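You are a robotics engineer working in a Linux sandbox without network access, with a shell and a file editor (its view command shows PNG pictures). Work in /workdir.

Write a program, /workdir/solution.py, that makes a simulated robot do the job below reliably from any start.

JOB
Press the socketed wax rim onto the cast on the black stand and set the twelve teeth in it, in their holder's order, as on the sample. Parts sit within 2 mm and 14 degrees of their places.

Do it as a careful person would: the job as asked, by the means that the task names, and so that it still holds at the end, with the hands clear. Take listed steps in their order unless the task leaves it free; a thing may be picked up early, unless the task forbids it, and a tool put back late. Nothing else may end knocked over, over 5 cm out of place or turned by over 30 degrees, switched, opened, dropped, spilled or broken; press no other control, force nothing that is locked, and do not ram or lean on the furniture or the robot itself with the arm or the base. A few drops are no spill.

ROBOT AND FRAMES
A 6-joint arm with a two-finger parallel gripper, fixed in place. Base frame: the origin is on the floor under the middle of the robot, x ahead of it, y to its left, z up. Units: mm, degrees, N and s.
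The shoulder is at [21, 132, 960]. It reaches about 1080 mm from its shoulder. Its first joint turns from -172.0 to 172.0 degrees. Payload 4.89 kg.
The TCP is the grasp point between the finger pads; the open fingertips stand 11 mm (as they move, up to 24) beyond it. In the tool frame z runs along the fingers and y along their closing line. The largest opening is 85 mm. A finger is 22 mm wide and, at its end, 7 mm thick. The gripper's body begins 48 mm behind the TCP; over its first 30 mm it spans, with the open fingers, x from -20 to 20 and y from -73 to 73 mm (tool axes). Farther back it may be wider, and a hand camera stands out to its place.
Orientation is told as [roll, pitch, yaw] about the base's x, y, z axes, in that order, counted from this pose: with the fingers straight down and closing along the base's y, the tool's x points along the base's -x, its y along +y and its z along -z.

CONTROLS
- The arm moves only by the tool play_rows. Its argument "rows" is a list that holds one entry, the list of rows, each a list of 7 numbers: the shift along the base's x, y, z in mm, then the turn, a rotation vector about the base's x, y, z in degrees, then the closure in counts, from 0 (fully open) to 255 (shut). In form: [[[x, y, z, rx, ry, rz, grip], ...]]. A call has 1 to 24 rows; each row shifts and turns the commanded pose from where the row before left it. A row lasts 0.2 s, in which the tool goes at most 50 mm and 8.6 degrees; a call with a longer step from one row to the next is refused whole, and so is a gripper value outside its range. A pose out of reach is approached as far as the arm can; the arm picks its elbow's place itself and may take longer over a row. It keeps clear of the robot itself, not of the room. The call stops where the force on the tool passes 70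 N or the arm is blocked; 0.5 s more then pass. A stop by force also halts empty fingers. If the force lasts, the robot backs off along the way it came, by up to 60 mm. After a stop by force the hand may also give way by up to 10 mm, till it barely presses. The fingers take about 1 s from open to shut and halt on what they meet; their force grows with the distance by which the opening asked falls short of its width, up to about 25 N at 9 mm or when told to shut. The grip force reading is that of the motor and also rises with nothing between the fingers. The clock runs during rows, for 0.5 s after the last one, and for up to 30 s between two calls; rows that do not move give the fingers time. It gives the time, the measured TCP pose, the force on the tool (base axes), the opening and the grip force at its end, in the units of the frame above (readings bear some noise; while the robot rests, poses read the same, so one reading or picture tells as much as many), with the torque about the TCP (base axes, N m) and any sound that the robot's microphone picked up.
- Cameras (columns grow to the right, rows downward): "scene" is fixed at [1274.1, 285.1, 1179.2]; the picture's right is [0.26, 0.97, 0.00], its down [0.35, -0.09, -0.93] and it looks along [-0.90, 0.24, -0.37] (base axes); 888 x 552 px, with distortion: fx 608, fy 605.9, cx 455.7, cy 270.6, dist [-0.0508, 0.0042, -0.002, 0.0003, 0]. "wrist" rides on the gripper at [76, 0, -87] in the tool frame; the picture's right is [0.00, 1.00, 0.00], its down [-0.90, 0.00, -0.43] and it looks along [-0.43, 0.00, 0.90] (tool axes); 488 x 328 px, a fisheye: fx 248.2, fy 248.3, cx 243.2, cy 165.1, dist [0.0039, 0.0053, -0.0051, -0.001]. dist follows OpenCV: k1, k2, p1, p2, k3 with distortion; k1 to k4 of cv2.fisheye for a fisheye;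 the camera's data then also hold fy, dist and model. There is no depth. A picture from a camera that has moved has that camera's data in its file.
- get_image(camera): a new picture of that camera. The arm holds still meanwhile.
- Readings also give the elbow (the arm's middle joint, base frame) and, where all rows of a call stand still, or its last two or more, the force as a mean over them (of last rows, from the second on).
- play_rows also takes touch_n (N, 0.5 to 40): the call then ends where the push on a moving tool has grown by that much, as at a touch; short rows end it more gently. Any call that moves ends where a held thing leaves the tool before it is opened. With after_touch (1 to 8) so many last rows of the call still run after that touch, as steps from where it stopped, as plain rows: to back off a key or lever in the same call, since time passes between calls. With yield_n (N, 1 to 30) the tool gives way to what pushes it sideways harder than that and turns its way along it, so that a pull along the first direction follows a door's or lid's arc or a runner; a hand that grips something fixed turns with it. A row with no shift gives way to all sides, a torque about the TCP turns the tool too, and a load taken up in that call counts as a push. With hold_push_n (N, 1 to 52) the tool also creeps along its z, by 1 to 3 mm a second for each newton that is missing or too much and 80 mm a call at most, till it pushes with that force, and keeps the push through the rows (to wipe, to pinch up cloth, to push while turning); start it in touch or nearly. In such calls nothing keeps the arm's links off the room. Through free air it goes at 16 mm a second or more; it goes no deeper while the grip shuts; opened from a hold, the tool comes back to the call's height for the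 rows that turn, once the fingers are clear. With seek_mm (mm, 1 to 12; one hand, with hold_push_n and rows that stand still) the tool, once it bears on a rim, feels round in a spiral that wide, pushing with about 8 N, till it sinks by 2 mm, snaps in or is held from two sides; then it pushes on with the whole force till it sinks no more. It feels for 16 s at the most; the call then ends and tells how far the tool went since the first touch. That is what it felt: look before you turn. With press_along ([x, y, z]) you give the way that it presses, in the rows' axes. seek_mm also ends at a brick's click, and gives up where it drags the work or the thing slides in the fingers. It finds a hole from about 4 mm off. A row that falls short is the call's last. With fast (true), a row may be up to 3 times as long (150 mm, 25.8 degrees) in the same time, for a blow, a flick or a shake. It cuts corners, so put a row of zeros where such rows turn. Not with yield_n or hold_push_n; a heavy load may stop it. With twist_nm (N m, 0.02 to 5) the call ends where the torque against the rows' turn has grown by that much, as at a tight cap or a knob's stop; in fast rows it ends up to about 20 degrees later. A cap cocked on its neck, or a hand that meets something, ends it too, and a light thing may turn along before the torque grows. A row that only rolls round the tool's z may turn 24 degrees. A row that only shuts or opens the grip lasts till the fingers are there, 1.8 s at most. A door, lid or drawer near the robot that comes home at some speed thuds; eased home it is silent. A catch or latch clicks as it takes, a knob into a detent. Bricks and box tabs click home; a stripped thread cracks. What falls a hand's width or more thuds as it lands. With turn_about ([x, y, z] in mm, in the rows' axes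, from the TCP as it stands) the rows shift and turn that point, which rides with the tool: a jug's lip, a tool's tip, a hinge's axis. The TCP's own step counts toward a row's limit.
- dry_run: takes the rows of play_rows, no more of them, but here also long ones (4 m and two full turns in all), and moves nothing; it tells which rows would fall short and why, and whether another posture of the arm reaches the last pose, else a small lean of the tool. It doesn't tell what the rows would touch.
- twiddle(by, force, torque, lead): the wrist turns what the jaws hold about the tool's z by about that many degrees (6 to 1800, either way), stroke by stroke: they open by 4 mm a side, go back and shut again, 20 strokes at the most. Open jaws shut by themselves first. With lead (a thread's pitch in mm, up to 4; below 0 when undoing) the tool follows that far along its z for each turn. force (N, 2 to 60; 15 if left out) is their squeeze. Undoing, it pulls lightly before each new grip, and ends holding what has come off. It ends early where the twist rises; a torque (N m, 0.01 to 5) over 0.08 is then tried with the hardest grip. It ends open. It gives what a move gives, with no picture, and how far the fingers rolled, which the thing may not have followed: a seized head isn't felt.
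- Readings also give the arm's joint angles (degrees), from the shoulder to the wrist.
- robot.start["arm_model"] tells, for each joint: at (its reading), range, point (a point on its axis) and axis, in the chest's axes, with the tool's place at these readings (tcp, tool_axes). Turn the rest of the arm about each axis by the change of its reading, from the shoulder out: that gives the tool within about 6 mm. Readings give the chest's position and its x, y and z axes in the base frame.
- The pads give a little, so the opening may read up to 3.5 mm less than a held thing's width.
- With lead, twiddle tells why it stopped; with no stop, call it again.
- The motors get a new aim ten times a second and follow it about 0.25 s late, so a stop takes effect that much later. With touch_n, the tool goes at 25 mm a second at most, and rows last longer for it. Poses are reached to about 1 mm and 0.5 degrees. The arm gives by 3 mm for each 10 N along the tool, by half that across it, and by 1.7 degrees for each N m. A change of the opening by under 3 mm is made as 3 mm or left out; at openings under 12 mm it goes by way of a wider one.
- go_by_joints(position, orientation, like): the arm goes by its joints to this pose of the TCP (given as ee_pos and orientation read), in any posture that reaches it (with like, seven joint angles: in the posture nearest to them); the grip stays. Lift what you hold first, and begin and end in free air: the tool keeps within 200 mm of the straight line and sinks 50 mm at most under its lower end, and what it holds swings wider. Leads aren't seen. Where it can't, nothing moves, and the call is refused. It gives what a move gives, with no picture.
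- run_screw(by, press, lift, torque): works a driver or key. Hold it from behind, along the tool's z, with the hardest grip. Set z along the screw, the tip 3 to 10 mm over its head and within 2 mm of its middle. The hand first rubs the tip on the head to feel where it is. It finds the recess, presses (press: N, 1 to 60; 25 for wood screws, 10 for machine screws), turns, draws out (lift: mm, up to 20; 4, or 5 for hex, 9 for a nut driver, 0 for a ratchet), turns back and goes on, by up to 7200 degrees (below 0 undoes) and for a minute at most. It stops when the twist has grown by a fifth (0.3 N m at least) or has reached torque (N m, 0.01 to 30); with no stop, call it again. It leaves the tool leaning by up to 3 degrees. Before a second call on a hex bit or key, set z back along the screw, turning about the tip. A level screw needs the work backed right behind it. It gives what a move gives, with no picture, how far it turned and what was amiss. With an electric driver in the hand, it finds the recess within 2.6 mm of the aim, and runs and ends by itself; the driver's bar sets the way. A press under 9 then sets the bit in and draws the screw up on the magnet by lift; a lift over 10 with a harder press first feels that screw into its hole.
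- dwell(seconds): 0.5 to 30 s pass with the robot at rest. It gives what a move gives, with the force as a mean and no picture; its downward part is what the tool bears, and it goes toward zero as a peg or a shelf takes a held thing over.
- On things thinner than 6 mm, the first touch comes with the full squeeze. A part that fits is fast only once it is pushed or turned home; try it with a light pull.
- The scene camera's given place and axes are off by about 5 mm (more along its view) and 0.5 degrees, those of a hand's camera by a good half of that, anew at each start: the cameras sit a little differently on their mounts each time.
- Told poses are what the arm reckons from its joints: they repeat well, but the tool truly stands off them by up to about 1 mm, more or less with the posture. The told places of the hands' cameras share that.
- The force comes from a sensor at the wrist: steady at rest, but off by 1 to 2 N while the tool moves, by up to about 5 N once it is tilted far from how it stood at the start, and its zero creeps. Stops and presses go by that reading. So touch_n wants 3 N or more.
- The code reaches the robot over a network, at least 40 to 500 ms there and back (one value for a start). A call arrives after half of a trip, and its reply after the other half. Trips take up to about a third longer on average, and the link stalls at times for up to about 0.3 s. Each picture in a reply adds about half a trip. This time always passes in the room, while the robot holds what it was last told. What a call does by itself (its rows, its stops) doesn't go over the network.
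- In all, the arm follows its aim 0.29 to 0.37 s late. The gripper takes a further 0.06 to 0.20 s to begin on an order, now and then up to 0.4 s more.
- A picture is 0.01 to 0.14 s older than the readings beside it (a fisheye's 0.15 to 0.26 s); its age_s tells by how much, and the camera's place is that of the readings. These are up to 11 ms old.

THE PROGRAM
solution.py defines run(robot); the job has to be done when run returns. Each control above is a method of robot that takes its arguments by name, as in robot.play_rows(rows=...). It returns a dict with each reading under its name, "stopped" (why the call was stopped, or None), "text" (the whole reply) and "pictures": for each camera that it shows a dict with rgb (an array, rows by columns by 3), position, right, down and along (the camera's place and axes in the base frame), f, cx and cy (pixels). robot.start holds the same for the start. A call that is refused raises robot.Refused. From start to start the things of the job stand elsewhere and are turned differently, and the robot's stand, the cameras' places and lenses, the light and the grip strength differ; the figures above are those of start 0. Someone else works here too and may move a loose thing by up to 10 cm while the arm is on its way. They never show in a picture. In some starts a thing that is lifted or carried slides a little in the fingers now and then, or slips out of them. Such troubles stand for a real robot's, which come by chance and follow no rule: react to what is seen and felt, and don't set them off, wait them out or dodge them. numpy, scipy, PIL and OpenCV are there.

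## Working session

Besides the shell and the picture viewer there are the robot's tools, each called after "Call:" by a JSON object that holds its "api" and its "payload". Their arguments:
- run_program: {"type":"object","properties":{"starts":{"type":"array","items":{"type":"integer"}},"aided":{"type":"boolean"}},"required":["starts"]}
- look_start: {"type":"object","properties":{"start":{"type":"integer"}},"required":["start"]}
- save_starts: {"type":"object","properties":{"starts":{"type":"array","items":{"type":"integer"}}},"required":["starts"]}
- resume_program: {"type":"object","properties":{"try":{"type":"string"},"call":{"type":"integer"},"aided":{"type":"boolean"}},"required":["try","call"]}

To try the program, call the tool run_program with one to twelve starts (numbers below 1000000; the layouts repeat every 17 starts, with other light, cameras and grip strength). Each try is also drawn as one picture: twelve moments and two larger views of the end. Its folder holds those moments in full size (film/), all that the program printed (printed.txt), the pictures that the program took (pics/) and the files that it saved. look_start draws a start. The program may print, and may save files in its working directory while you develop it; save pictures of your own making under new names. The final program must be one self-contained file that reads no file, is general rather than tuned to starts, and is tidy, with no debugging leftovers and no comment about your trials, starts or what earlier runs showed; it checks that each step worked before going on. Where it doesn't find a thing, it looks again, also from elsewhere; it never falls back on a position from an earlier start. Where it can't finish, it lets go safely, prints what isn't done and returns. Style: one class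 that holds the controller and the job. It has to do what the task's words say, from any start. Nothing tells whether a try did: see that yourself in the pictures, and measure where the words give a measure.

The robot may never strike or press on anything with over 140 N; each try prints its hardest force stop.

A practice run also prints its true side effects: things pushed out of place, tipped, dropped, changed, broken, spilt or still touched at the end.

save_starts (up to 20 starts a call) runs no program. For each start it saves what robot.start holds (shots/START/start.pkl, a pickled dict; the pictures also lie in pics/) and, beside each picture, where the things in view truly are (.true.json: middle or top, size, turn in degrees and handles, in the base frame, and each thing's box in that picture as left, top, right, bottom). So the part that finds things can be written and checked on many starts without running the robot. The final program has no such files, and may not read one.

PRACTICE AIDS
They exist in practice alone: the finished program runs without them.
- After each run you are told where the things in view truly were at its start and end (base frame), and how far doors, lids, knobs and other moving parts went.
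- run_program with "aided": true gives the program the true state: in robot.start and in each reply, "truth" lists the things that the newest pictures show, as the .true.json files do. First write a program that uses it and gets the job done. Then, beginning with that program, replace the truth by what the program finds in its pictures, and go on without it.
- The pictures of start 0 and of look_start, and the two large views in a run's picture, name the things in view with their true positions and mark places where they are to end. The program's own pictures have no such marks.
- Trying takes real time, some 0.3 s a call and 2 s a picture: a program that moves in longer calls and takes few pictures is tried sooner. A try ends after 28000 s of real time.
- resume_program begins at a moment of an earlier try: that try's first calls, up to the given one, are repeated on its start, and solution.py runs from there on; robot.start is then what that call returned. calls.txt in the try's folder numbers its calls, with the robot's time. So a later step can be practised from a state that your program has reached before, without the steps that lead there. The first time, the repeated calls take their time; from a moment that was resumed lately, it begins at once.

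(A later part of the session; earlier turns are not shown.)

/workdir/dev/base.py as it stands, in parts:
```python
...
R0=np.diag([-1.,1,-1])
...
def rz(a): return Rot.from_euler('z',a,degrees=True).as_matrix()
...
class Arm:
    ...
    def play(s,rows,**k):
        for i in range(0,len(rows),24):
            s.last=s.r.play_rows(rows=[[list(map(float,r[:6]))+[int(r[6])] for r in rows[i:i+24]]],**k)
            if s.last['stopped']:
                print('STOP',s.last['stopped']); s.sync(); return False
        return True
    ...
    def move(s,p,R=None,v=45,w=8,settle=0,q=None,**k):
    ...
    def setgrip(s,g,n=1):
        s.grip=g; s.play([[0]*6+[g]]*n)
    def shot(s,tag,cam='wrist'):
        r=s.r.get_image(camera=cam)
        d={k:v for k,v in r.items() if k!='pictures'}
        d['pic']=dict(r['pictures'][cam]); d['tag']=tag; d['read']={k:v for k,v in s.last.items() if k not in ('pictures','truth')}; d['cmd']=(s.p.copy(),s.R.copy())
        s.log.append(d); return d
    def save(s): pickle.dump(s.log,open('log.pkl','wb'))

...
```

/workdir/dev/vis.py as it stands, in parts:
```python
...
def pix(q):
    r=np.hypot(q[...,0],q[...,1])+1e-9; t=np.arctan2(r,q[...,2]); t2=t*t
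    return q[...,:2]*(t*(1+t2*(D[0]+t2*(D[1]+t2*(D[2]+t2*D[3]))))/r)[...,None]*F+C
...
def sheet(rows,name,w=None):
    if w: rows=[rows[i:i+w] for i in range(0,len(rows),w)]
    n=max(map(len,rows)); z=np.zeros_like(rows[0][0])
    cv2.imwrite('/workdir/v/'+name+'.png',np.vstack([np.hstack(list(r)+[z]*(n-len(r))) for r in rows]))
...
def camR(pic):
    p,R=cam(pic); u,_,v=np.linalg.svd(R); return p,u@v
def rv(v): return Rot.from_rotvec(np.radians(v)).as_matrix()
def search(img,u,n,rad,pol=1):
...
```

View /workdir/v/a.png

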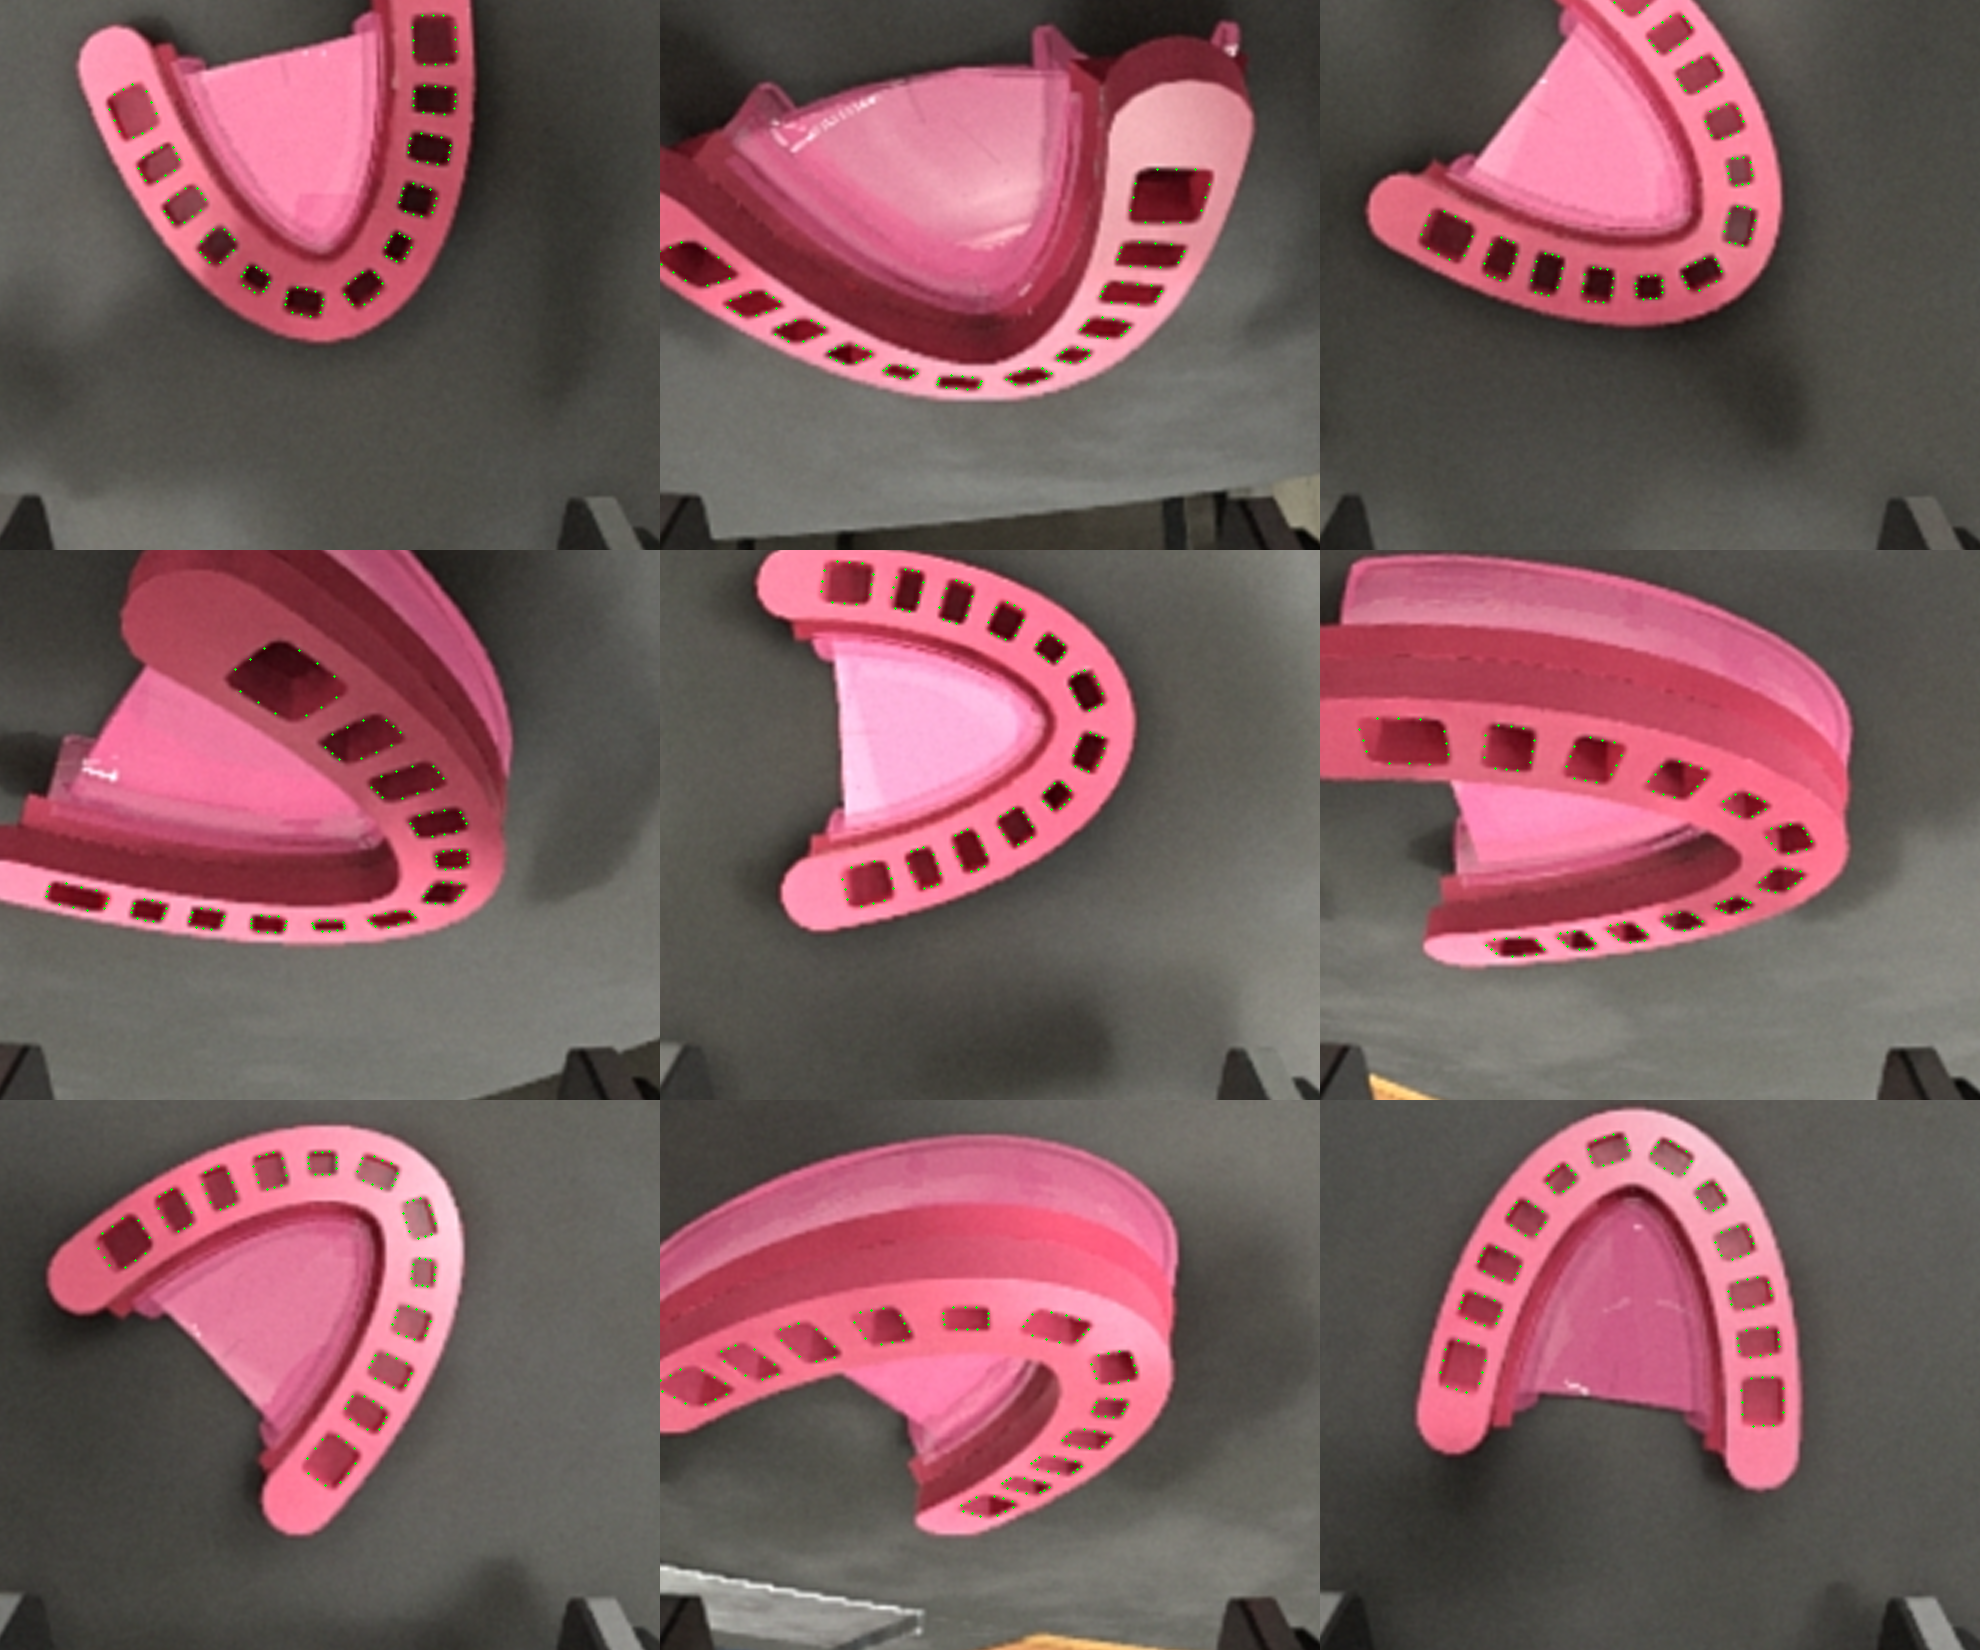

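```bash
cd /workdir/dev; cat >> vis.py <<'EOF'
np.set_printoptions(suppress=True,linewidth=170)
def outline(U,step=1.5):
    """U: list of projected vertex arrays -> (i,j,t,n) in concatenated indexing"""
    out=[];base=0;H=[]
    for u in U:
        h=cv2.convexHull(u.astype(np.float32),returnPoints=False)[:,0]
        e=u[np.roll(h,-1)]-u[h];l=np.linalg.norm(e,axis=1)+1e-9;n=np.c_[e[:,1],-e[:,0]]/l[:,None]
        c=np.r_[0,np.cumsum(l)];s=np.arange(step/2,c[-1],step);k=np.searchsorted(c,s)-1;t=(s-c[k])/l[k]
        out.append((h[k]+base,np.roll(h,-1)[k]+base,t,n[k],u[h[k]]+e[k]*t[:,None]));H.append((n,(n*u[h]).sum(1)));base+=len(u)
    R=[]
    for a,o in enumerate(out):
        keep=np.ones(len(o[0]),bool)
        for b,(n,d) in enumerate(H):
            if a!=b: keep&=(o[4]@n.T-d).max(1)>(.05 if b<a else -.05)
        R.append([x[keep] for x in o])
    return [np.concatenate(x) for x in zip(*R)]
def balance(rgb):
    x=rgb.astype(np.float32);s=x[40:200:2,100:390:2].reshape(-1,3);l=s.mean(1)
    m=(np.ptp(s,axis=1)<.25*l)&(l>25)&(l<170)
    return x/np.median(s[m]/l[m,None],0)
def ivory(rgb,k=2.5):
    x=balance(rgb);return x.mean(2)+k*(np.minimum(x[...,0],x[...,1])-x[...,2])
EOF
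cat > ba2.py <<'EOF'
from vis import *
from scipy.optimize import least_squares
import sys
TH=np.linspace(0,2*np.pi,32,endpoint=False)
def ring(z,a,b,n):
    c,s=np.cos(TH),np.sin(TH);r=(abs(c)**n+abs(s)**n)**(-1/n)
    return np.c_[a*c*r,b*s*r,z+0*c]
# peg a,b,taper ; n ; cusp ; lean x, lean y, shift x, shift y ; z0,z1 ; a.. b..
FR=np.array([0,.15,.35,.55,.72,.88,1])
INIT={'large cheek tooth':[3.5,3,0,3,1.2,0,0,0,0,4,11.5,4,4.7,5.1,5.1,4.9,4.5,4,4.3,5,5.5,5.4,5,4.4,3.8],
'small cheek tooth':[1.8,2.8,0,3,1.5,0,0,0,0,4,12.3,2.6,3,3.4,3.5,3.3,2.9,2.4,3.7,4.2,4.5,4.4,4.1,3.6,3.1],
'pointed tooth':[1.9,2.3,0,3,0,0,0,0,0,4,16,2.8,3.3,3.7,3.8,3.3,2,.6,3.3,3.9,3.9,3.4,2.6,1.6,.5],
'narrow front tooth':[1.7,1.4,0,3,0,0,0,0,0,4,14,2.3,2.7,3,3.2,3.3,3.3,3,2.4,2.8,2.6,2.2,1.7,1.1,.5],
'wide front tooth':[2.5,1.7,0,3,0,0,0,0,0,4,16,3,3.6,4,4.2,4.3,4.3,4,2.7,3.1,3,2.5,1.9,1.2,.5]}
def shape(k,s):
    peg=np.vstack([ring(0,s[0],s[1],7),ring(s[9]+.3,s[0]+s[2],s[1]+s[2],7)])
    R=[ring(s[9]+(s[10]-s[9])*f,a,b,s[3])+[s[5]*f+s[7],s[6]*f+s[8],0] for f,a,b in zip(FR,s[11:18],s[18:25])]
    u=ring(0,1,1,s[3])
    parts=[peg,np.vstack(R)]
    if k.startswith('large'):
        w=abs(np.sin(2*TH))**2;top=R[-1]+np.c_[0*w,0*w,s[4]*w]
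        parts+=[np.vstack([top[m],R[-2][m],[[0,0,s[10]-1]]]) for m in [np.arange(8*i,8*i+9)%32 for i in range(4)]]
    if k.startswith('small'):
        w=u[:,1]**2;top=R[-1]+np.c_[0*w,0*w,s[4]*w]
        parts+=[np.vstack([top[m],R[-2][m]]) for m in [np.arange(16*i,16*i+17)%32 for i in range(2)]]
    return parts
V=[];OB={};HE={}
for s in (12,1):
    HE[s]=np.zeros(6)
    for d in pickle.load(open(f'../runs/007_start{s}/log.pkl','rb'))[1:]:
        t=d['tag'][0];key=(s,tuple(t['centre']))
        OB.setdefault(key,np.array([*t['centre'][:2],t['foot_top_z'][0],t['yaw']]))
        V.append(dict(s=s,key=key,k=t['name'],f=ivory(d['pic']['rgb']),cam=camR(d['pic']),dv=np.zeros(3),pic=d['pic']))
OB0={k:v.copy() for k,v in OB.items()};SH={k:np.array(v,float) for k,v in INIT.items()}
def pr(v,P):
    o=OB[v['key']];he=HE[v['s']];p,R=v['cam']
    return pix((P@rz(o[3]).T+o[:3]-p-v['dv']-R@he[:3])@R@rv(he[3:]))
for it in range(22):
    blocks=[(h,np.zeros(6),np.array([3,3,3,.3,.3,.3])) for h in HE.values()]+[(OB[k],OB0[k],np.array([1,1,1,.5])) for k in OB]
    sg=np.ones(25)*(1 if it>3 else 1e-4); sg[5:9]=.5 if (it>8 and len(sys.argv)>1) else 1e-4
    blocks+=[(SH[k],np.array(INIT[k]),sg) for k in SH]+[(v['dv'],np.zeros(3),np.ones(3)*.04) for v in V]
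    at={};n=0
    for b in blocks: at[id(b[0])]=n;n+=len(b[0])
    A=np.zeros((n,n));g=np.zeros(n);rs=[]
    for v in V:
        parts=shape(v['k'],SH[v['k']]);i,j,t,nn,u=outline([pr(v,p) for p in parts])
        if it<2:
            sh=np.stack(np.meshgrid(np.arange(-22,23),np.arange(-22,23)),-1).reshape(-1,1,2)
            f=lambda k:cv2.remap(v['f'],(u+sh+k*nn).astype(np.float32),None,1)
            u=u+sh[np.argmax(np.clip(f(-2.5)-f(2.5),-40,40).sum(1))]
        q,w=search(v['f'],u,nn,3 if it<8 else 2,-1);w=np.clip(w/25,0,1)*(w>5)
        def res(P=None):
            P=np.vstack(shape(v['k'],SH[v['k']])) if P is None else P
            return ((pr(v,P[i]*(1-t[:,None])+P[j]*t[:,None])-q)*nn).sum(1)
        P=np.vstack(parts);r=res(P);J=[];ix=[]
        for b in (HE[v['s']],OB[v['key']],v['dv'],SH[v['k']]):
            for m in range(len(b)):
                b[m]+=1e-3;J.append((res(None if len(b)>6 else P)-r)/1e-3);b[m]-=1e-3;ix.append(at[id(b)]+m)
        J=np.array(J);ww=w/(1+(r/(.5 if it>5 else 2))**2)/.3**2
        A[np.ix_(ix,ix)]+=(J*ww)@J.T;g[ix]+=J@(ww*r);rs.append(r[w>.5]);v['u'],v['q']=u,q
    for b,b0,sg in blocks:
        k=at[id(b)]+np.arange(len(b));A[k,k]+=1/sg**2;g[k]+=(b-b0)/sg**2
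    dx=-np.linalg.solve(A+np.eye(n)*20,g)
    for b,_,_ in blocks: b+=dx[at[id(b)]:at[id(b)]+len(b)]
    print(it,np.sqrt(np.mean(np.concatenate(rs)**2)).round(3),end='; ')
print(HE)
for k in OB: print(k,(OB[k]-OB0[k]).round(2))
for k in SH: s=SH[k].round(2);print(k,s[:5],s[5:9],s[9:11],s[11:18],s[18:])
pickle.dump(SH,open('sh.pkl','wb'))
ims=[]
for v in V:
    c=v['u'].mean(0).round().astype(int)-45
    im=cv2.resize(cv2.getRectSubPix(v['pic']['rgb'][:,:,::-1].copy(),(91,91),tuple(map(float,c+45))),None,fx=3,fy=3,interpolation=cv2.INTER_CUBIC)
    for u in v['u']: im[tuple(np.clip(np.round((u-c)*3+1).astype(int)[::-1],0,272))]=(0,0,255)
    ims.append(im)
sheet(ims[::2],'a',7)
EOF
time python3 ba2.py asym
```

```text
0 6.474; 1 1.201; 2 1.077; 3 1.071; 4 1.071; 5 0.51; 6 0.402; 7 0.364; 8 0.344; 9 0.338; 10 0.334; 11 0.335; 12 0.337; 13 0.335; 14 0.337; 15 0.335; 16 0.335; 17 0.336; 18 0.335; 19 0.336; 20 0.336; 21 0.335; {12: array([ 0.34786222, -0.96586306,  2.22542397,  0.12101132,  0.1918788 , -0.02049839]), 1: array([ 2.04386433,  2.24619809,  0.18224512,  0.33127488, -0.45003252,  0.15398976])}
(12, (340.0, 460.0, 787.0)) [-0.9   0.72  0.36  0.37]
(12, (412.0, 375.0, 787.0)) [-0.32  0.43  0.11  0.68]
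(12, (360.0, 534.0, 787.0)) [-0.75  0.54  0.38 -0.34]
(12, (388.0, 655.0, 788.0)) [-1.35  1.09  0.53 -0.01]
(12, (319.0, 488.0, 788.0)) [-0.82  1.11  0.5   0.27]
(12, (377.0, 606.0, 788.0)) [-1.04  0.6   0.48  0.47]
(12, (343.0, 586.0, 787.0)) [-0.54  1.39  0.32  0.15]
(1, (556.0, 544.0, 795.0)) [ 0.89 -0.06 -0.07 -0.42]
(1, (539.0, 485.0, 787.0)) [ 0.59 -0.38 -0.12 -0.13]
(1, (377.0, 514.0, 787.0)) [ 0.    0.25  0.1  -0.79]
(1, (403.0, 548.0, 788.0)) [ 0.43 -0.16  0.17 -0.45]
(1, (440.0, 640.0, 788.0)) [ 0.79  0.01 -0.11 -0.67]
(1, (439.0, 429.0, 788.0)) [ 0.35  0.37  0.3  -0.22]
(1, (533.0, 520.0, 787.0)) [ 0.55 -0.4   0.13 -0.32]
large cheek tooth [3.67 3.06 0.19 2.87 1.02] [-0.01  0.03  0.02 -0.05] [ 4.47 11.36] [3.68 4.64 4.99 5.24 5.23 5.08 3.83] [4.26 4.84 5.21 5.42 5.3  5.16 3.79]
small cheek tooth [2.03 3.   0.11 2.75 0.97] [ 0.02 -0.01  0.    0.02] [ 2.81 11.82] [2.02 2.46 3.19 3.5  3.52 3.47 2.55] [3.06 3.61 4.31 4.6  4.63 4.4  3.16]
pointed tooth [2.17 2.55 0.08 2.83 0.  ] [-0.02  0.   -0.01  0.02] [ 4.58 14.93] [2.81 3.55 3.91 3.81 3.41 2.24 0.86] [3.06 3.74 3.98 3.59 2.92 1.94 0.75]
narrow front tooth [1.95 1.64 0.12 2.95 0.  ] [-0.02  0.    0.02 -0.  ] [ 4.35 13.2 ] [2.25 2.8  3.14 3.29 3.32 3.28 3.1 ] [1.98 2.89 2.8  2.41 1.97 1.45 0.85]
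wide front tooth [2.74 1.97 0.11 2.91 0.  ] [ 0.01  0.01 -0.01  0.  ] [ 4.42 14.47] [3.11 3.63 4.07 4.25 4.32 4.3  4.03] [2.54 3.26 3.09 2.66 2.18 1.59 1.02]
real	0m15.640s
user	0m15.671s
sys	0m0.324s
```

View /workdir/v/a.png

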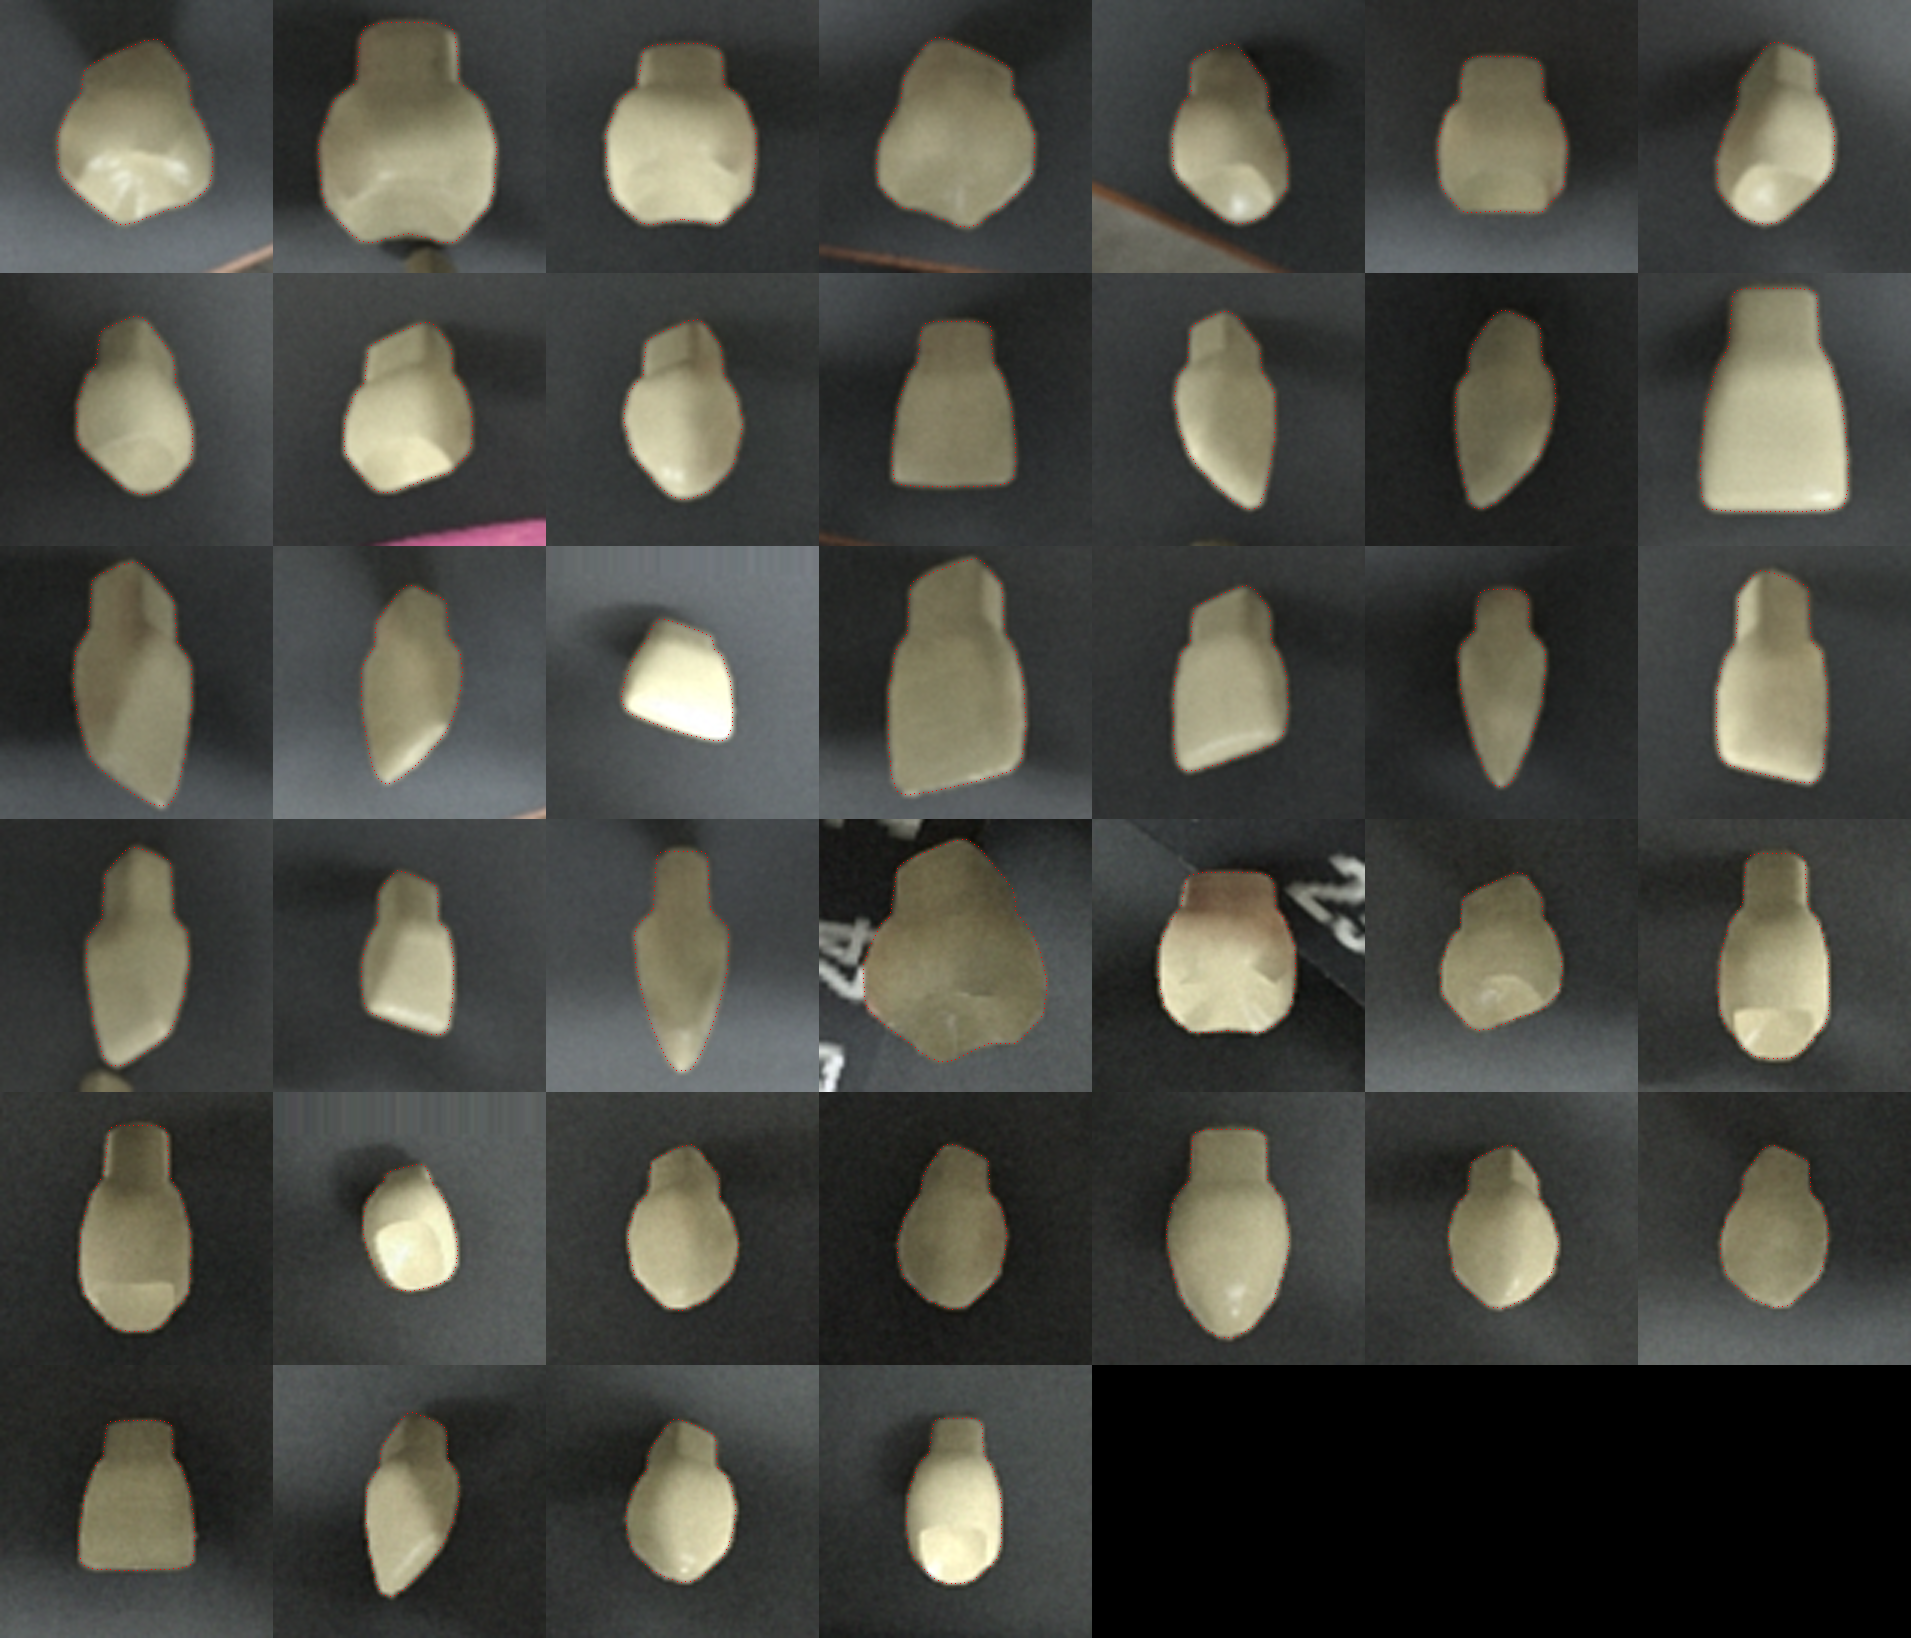

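```bash
cd /workdir/dev; cat > ba3.py <<'EOF'
from vis import *
from scipy.optimize import least_squares
L=pickle.load(open('../runs/004_start10/log.pkl','rb'))
he=np.array([4.14,-1.91,3.03,.07,.19,-.11])
def pr(d,X,dv=np.zeros(3)):
    p,R=d['cam']; return pix((X-p-dv-R@he[:3])@R@rv(he[3:6]))
V=[d for d in L if d['tag']=='cast']
for d in V:
    d['cam']=camR(d['pic']);x=balance(d['pic']['rgb']);d['f']=[x[...,1]-x[...,0],x[...,0]]
# rim arch fit
S=np.array([[23.45,140.49,79.93],[21.41,131.41,74.27],[19.06,124.19,69.05],[15.68,116.92,60.89],[11.22,110.46,48.17],[4.68,105.35,24.59]])
r=least_squares(lambda p:(np.hypot(S[:,0]/p[0],(S[:,1]-p[2])/p[1])-1)*25,[25,55,160]);print('ellipse',r.x,r.fun)
a,b,c=r.x;print(np.degrees(np.arctan2(S[:,0]/a**2,-(S[:,1]-c)/b**2)))
TH=np.linspace(0,2*np.pi,64,endpoint=False)
def shape(s):
    P=np.r_[s[4:12],0,s[12]].reshape(5,2);P=np.vstack([P,P[:4]*[-1,1]])
    cast=np.vstack([np.c_[P,np.full(9,s[13])],np.c_[P*s[15],np.full(9,s[14])]])
    t=np.linspace(-1.37,1.37,25);cl=np.c_[a*np.sin(t),s[18]+b-b*np.cos(t)];n=np.c_[np.sin(t)/a,-np.cos(t)/b];n/=np.linalg.norm(n,axis=1)[:,None]
    ridge=np.array([np.c_[cl+n*s[19]*np.cos(w),np.full(25,s[13]+s[20]*np.sin(w))] for w in np.linspace(0,np.pi,9)])
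    plate=np.vstack([np.c_[s[16]*np.cos(TH),s[16]*np.sin(TH),np.full(64,z)] for z in (s[14],s[14]-s[17])])
    W=lambda p:p@rz(s[3]).T+[s[0],s[1],780]
    return [W(cast)]+[W(ridge[:,i:i+3].reshape(-1,3)) for i in range(0,24,2)],[W(plate),W(cast),W(ridge.reshape(-1,3))]
s=np.array([562,481,0,-40,26,29,34,21,34,3,20,-25,-31,49,38,1,44,3,-22,7,8.]);s0=s.copy()
for it in range(8):
    M=[]
    for d in V:
        for k,parts in enumerate(shape(s)):
            i,j,t,n,u=outline([pr(d,p) for p in parts],4)
            q,w=search(d['f'][k],u,n,7 if it<3 else 2,-1);w=np.clip(w/15,0,1)*(w>4)*((i<128)|(k==0))
            M.append((d,k,i,j,t[:,None],n,q,w,u))
    def res(x):
        P=[np.vstack(p) for p in shape(x)]
        return np.concatenate([((pr(d,P[k][i]*(1-t)+P[k][j]*t)-q)*n).sum(1)*w for d,k,i,j,t,n,q,w,u in M]+[(x-s0)*.1])
    r=least_squares(res,s,loss='cauchy',f_scale=2 if it<3 else .5,max_nfev=8);s=r.x
    print(np.sqrt(np.mean(r.fun**2)).round(3),s.round(2))
ims=[]
for d in V[:9]:
    im=cv2.resize(d['pic']['rgb'][:,:,::-1],None,fx=3,fy=3,interpolation=cv2.INTER_CUBIC)
    for m in M:
        if m[0] is d:
            for u in m[-1]: cv2.circle(im,tuple(np.round(u*3+1).astype(int)),1,(0,0,255),-1)
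    ims.append(im[60:720,400:1060])
sheet(ims[:9],'a',3)
# nominal mount
A=[];B=[];Rs=[]
for n,f in enumerate(['004_start10','007_start12','007_start1']):
    for d in pickle.load(open(f'../runs/{f}/log.pkl','rb'))[8:]:
        R=Rot.from_euler('xyz',d['read']['orientation'],degrees=True).as_matrix()@R0
        A.append(np.c_[R,np.kron(np.eye(3)[n],np.eye(3))]);B.append(d['pic']['position']-d['read']['ee_pos']);Rs.append(R.T@camR(d['pic'])[1])
A=np.vstack(A);B=np.concatenate(B);x=np.linalg.lstsq(A,B)[0];print(x.round(2),(A@x-B).std());m=Rot.from_matrix(Rs).mean();print(m.as_matrix().round(5),(Rot.from_matrix(Rs)*m.inv()).as_rotvec(degrees=True).std(0))
EOF
time python3 ba3.py
```

```text
ellipse [ 25.40704655  58.62373461 163.00838656] [-0.0072023   0.00791725  0.01545031 -0.0132057  -0.01884267  0.01583777]
[79.77568888 74.50606887 69.0661863  61.09751942 48.662347   23.37098373]
0.948 [560.62 480.53  -0.   -40.05  24.4   28.27  32.55  20.28  32.89   2.56  19.09 -24.56 -30.32  48.95  36.11   1.    43.84   0.21 -23.62   4.92   7.2 ]
0.798 [560.62 480.53  -0.   -39.98  24.63  28.32  32.79  19.91  32.75   2.07  18.85 -24.79 -30.27  48.95  36.     1.    43.89  -0.01 -24.01   4.18   7.28]
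0.791 [560.62 480.53   0.   -39.97  24.72  28.33  32.81  19.84  32.71   1.91  18.83 -24.82 -30.25  48.91  36.08   1.    43.91   0.15 -24.23   3.55   7.36]
0.368 [560.62 480.54  -0.   -40.02  24.78  28.34  32.85  19.83  32.72   1.87  18.83 -24.87 -30.27  48.82  36.01   1.    43.91  -0.03 -23.73   3.84   7.68]
0.357 [560.62 480.54  -0.   -40.01  24.78  28.34  32.84  19.83  32.71   1.87  18.82 -24.87 -30.27  48.81  36.08   1.    43.92   0.12 -23.73   3.57   7.75]
0.361 [560.62 480.54   0.   -40.02  24.76  28.34  32.84  19.84  32.71   1.83  18.81 -24.88 -30.26  48.81  36.     1.    43.91  -0.04 -23.73   3.6    7.73]
0.363 [560.62 480.54  -0.   -40.02  24.79  28.34  32.83  19.81  32.71   1.88  18.83 -24.86 -30.26  48.81  36.08   1.    43.92   0.12 -23.73   3.67   7.71]
0.362 [560.62 480.54  -0.   -40.01  24.78  28.33  32.85  19.83  32.71   1.89  18.81 -24.87 -30.25  48.82  36.     1.    43.91  -0.03 -23.67   3.66   7.73]
[ 76.33   0.02 -86.74  -0.81  -0.19  -0.89  -0.57   0.81  -0.87   0.46   0.43  -0.68] 0.1580413359285764
[[-0.00021 -0.90273 -0.43021]
 [ 1.      -0.00022 -0.00004]
 [-0.00006 -0.43021  0.90273]] [0.05626697 0.05926663 0.05691105]
real	0m3.211s
user	0m5.273s
sys	0m0.170s
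```

View /workdir/v/a.png

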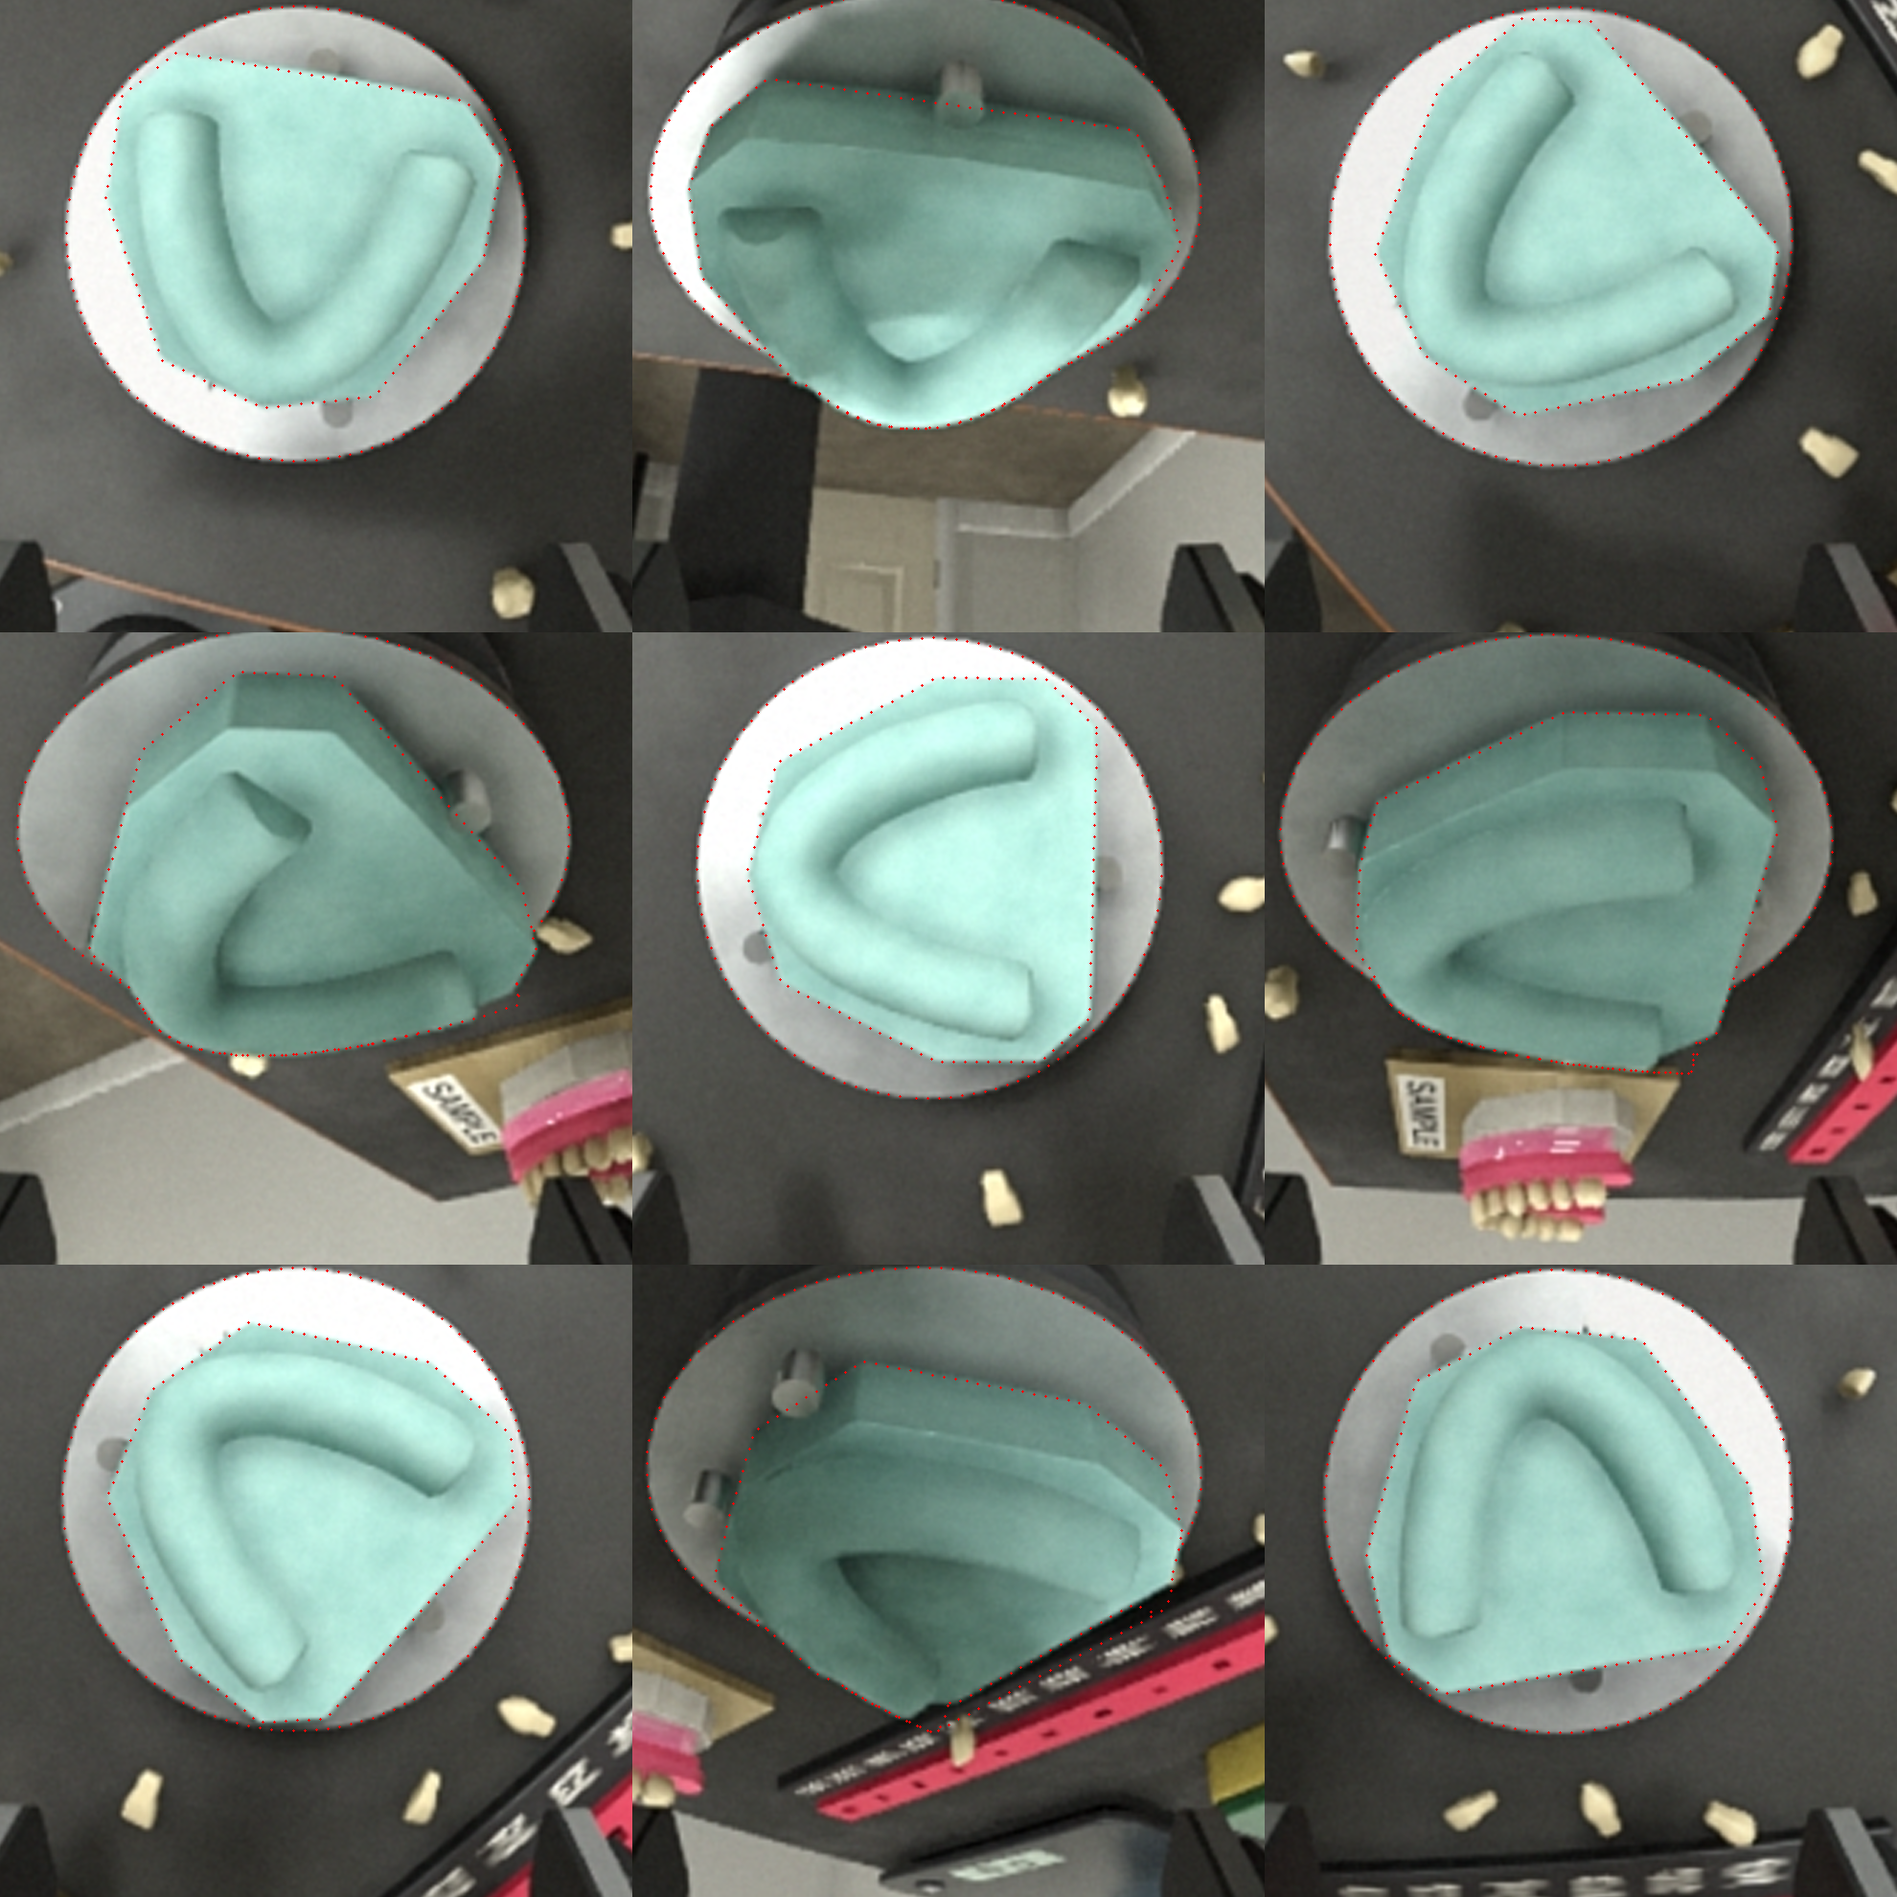

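```bash
cd /workdir; cat > dev/e4.py <<'EOF'
def run(robot):
    a=Arm(robot)
    a.move([440,700,900],rz(20)@R0)
    a.move([440,700,825],rz(20)@R0,settle=3);a.shot([0]*6)
    for d in [[.2,0,0,0,0,0]]*14+[[-.2,0,0,0,0,0]]*14+[[0,.2,0,0,0,0]]*10+[[0,0,-.2,0,0,0]]*12+[[0,0,0,0,.15,0]]*10+[[0,0,0,0,0,.2]]*8:
        a.play([d+[0]]);a.shot(d)
    for d in [[.2,0,0,0,0,0]]*12:
        a.play([d+[0]],touch_n=10);a.shot(d)
    for d in [[0,0,0,-.3,0,0]]*8:
        a.play([d+[0]],turn_about=[0,0,-30]);a.shot(d)
    a.move([440,700,900],rz(20)@R0)
    for g in (190,200,205,210,215,220,225,230,235,230,225,220,215,210,255):
        a.setgrip(g);print(g,a.last['grip_width'],a.last['finger_force']);a.shot('grip')
    a.save()
EOF
cat dev/base.py dev/e4.py > solution.py
```

```text
(no output)
```

Call:
{"api": "run_program", "payload": {"starts": [10], "aided": true}}

```text
start 10: the program ran to its end; ended at 134 s after 210 calls; force stops 0; side effects: none; picture: runs/008_start10/film.png
truly, at the start (base frame, mm): cast stand middle [562.0, 481.0, 809.0], turned -40.0 degrees; large cheek tooth middle [565.0, 374.0, 787.0], turned 72.0 degrees; small cheek tooth middle [595.0, 566.0, 784.0], turned 11.0 degrees; small cheek tooth middle [582.0, 601.0, 795.0], turned 121.0 degrees; pointed tooth middle [481.0, 597.0, 788.0], turned -123.0 degrees; narrow front tooth middle [635.0, 513.0, 783.0], turned 76.0 degrees; wide front tooth middle [686.0, 490.0, 796.0], turned -35.0 degrees; wide front tooth middle [636.0, 441.0, 783.0], turned 66.0 degrees; narrow front tooth middle [495.0, 514.0, 787.0], turned 2.0 degrees; pointed tooth middle [613.0, 537.0, 783.0], turned 65.0 degrees; small cheek tooth middle [613.0, 644.0, 787.0], turned 110.0 degrees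; small cheek tooth middle [435.0, 611.0, 787.0], turned -156.0 degrees; large cheek tooth middle [439.0, 515.0, 787.0], turned 151.0 degrees; socketed wax rim middle [426.0, 694.0, 788.0], turned -57.0 degrees; sample denture middle [675.0, 364.0, 803.0], turned -49.0 degrees
truly, at the end (base frame, mm): cast stand middle [562.0, 481.0, 809.0], turned -40.0 degrees; large cheek tooth middle [565.0, 374.0, 787.0], turned 72.0 degrees; small cheek tooth middle [595.0, 566.0, 784.0], turned 11.0 degrees; small cheek tooth middle [582.0, 601.0, 795.0], turned 121.0 degrees; pointed tooth middle [481.0, 597.0, 788.0], turned -123.0 degrees; narrow front tooth middle [635.0, 513.0, 783.0], turned 76.0 degrees; wide front tooth middle [686.0, 490.0, 796.0], turned -35.0 degrees; wide front tooth middle [636.0, 441.0, 783.0], turned 66.0 degrees; narrow front tooth middle [495.0, 514.0, 787.0], turned 2.0 degrees; pointed tooth middle [613.0, 537.0, 783.0], turned 65.0 degrees; small cheek tooth middle [613.0, 644.0, 787.0], turned 110.0 degrees; small cheek tooth middle [435.0, 611.0, 787.0], turned -156.0 degrees; large cheek tooth middle [439.0, 515.0, 787.0], turned 151.0 degrees; socketed wax rim middle [426.0, 694.0, 788.0], turned -57.0 degrees; tall snuffing thimble middle [594.0, 721.0, 797.0], turned -45.0 degrees; hot rim plate middle [568.0, 803.0, 789.0], turned -42.0 degrees
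190 22.0 0.0
200 18.9 0.1
205 16.1 0.1
210 16.1 0.0
215 12.7 0.0
220 12.7 0.0
225 9.6 0.0
230 9.6 0.1
235 5.9 0.1
230 8.1 0.1
225 9.9 0.0
220 9.9 0.1
215 12.7 0.1
210 16.1 0.1
255 0.0 28.5
```

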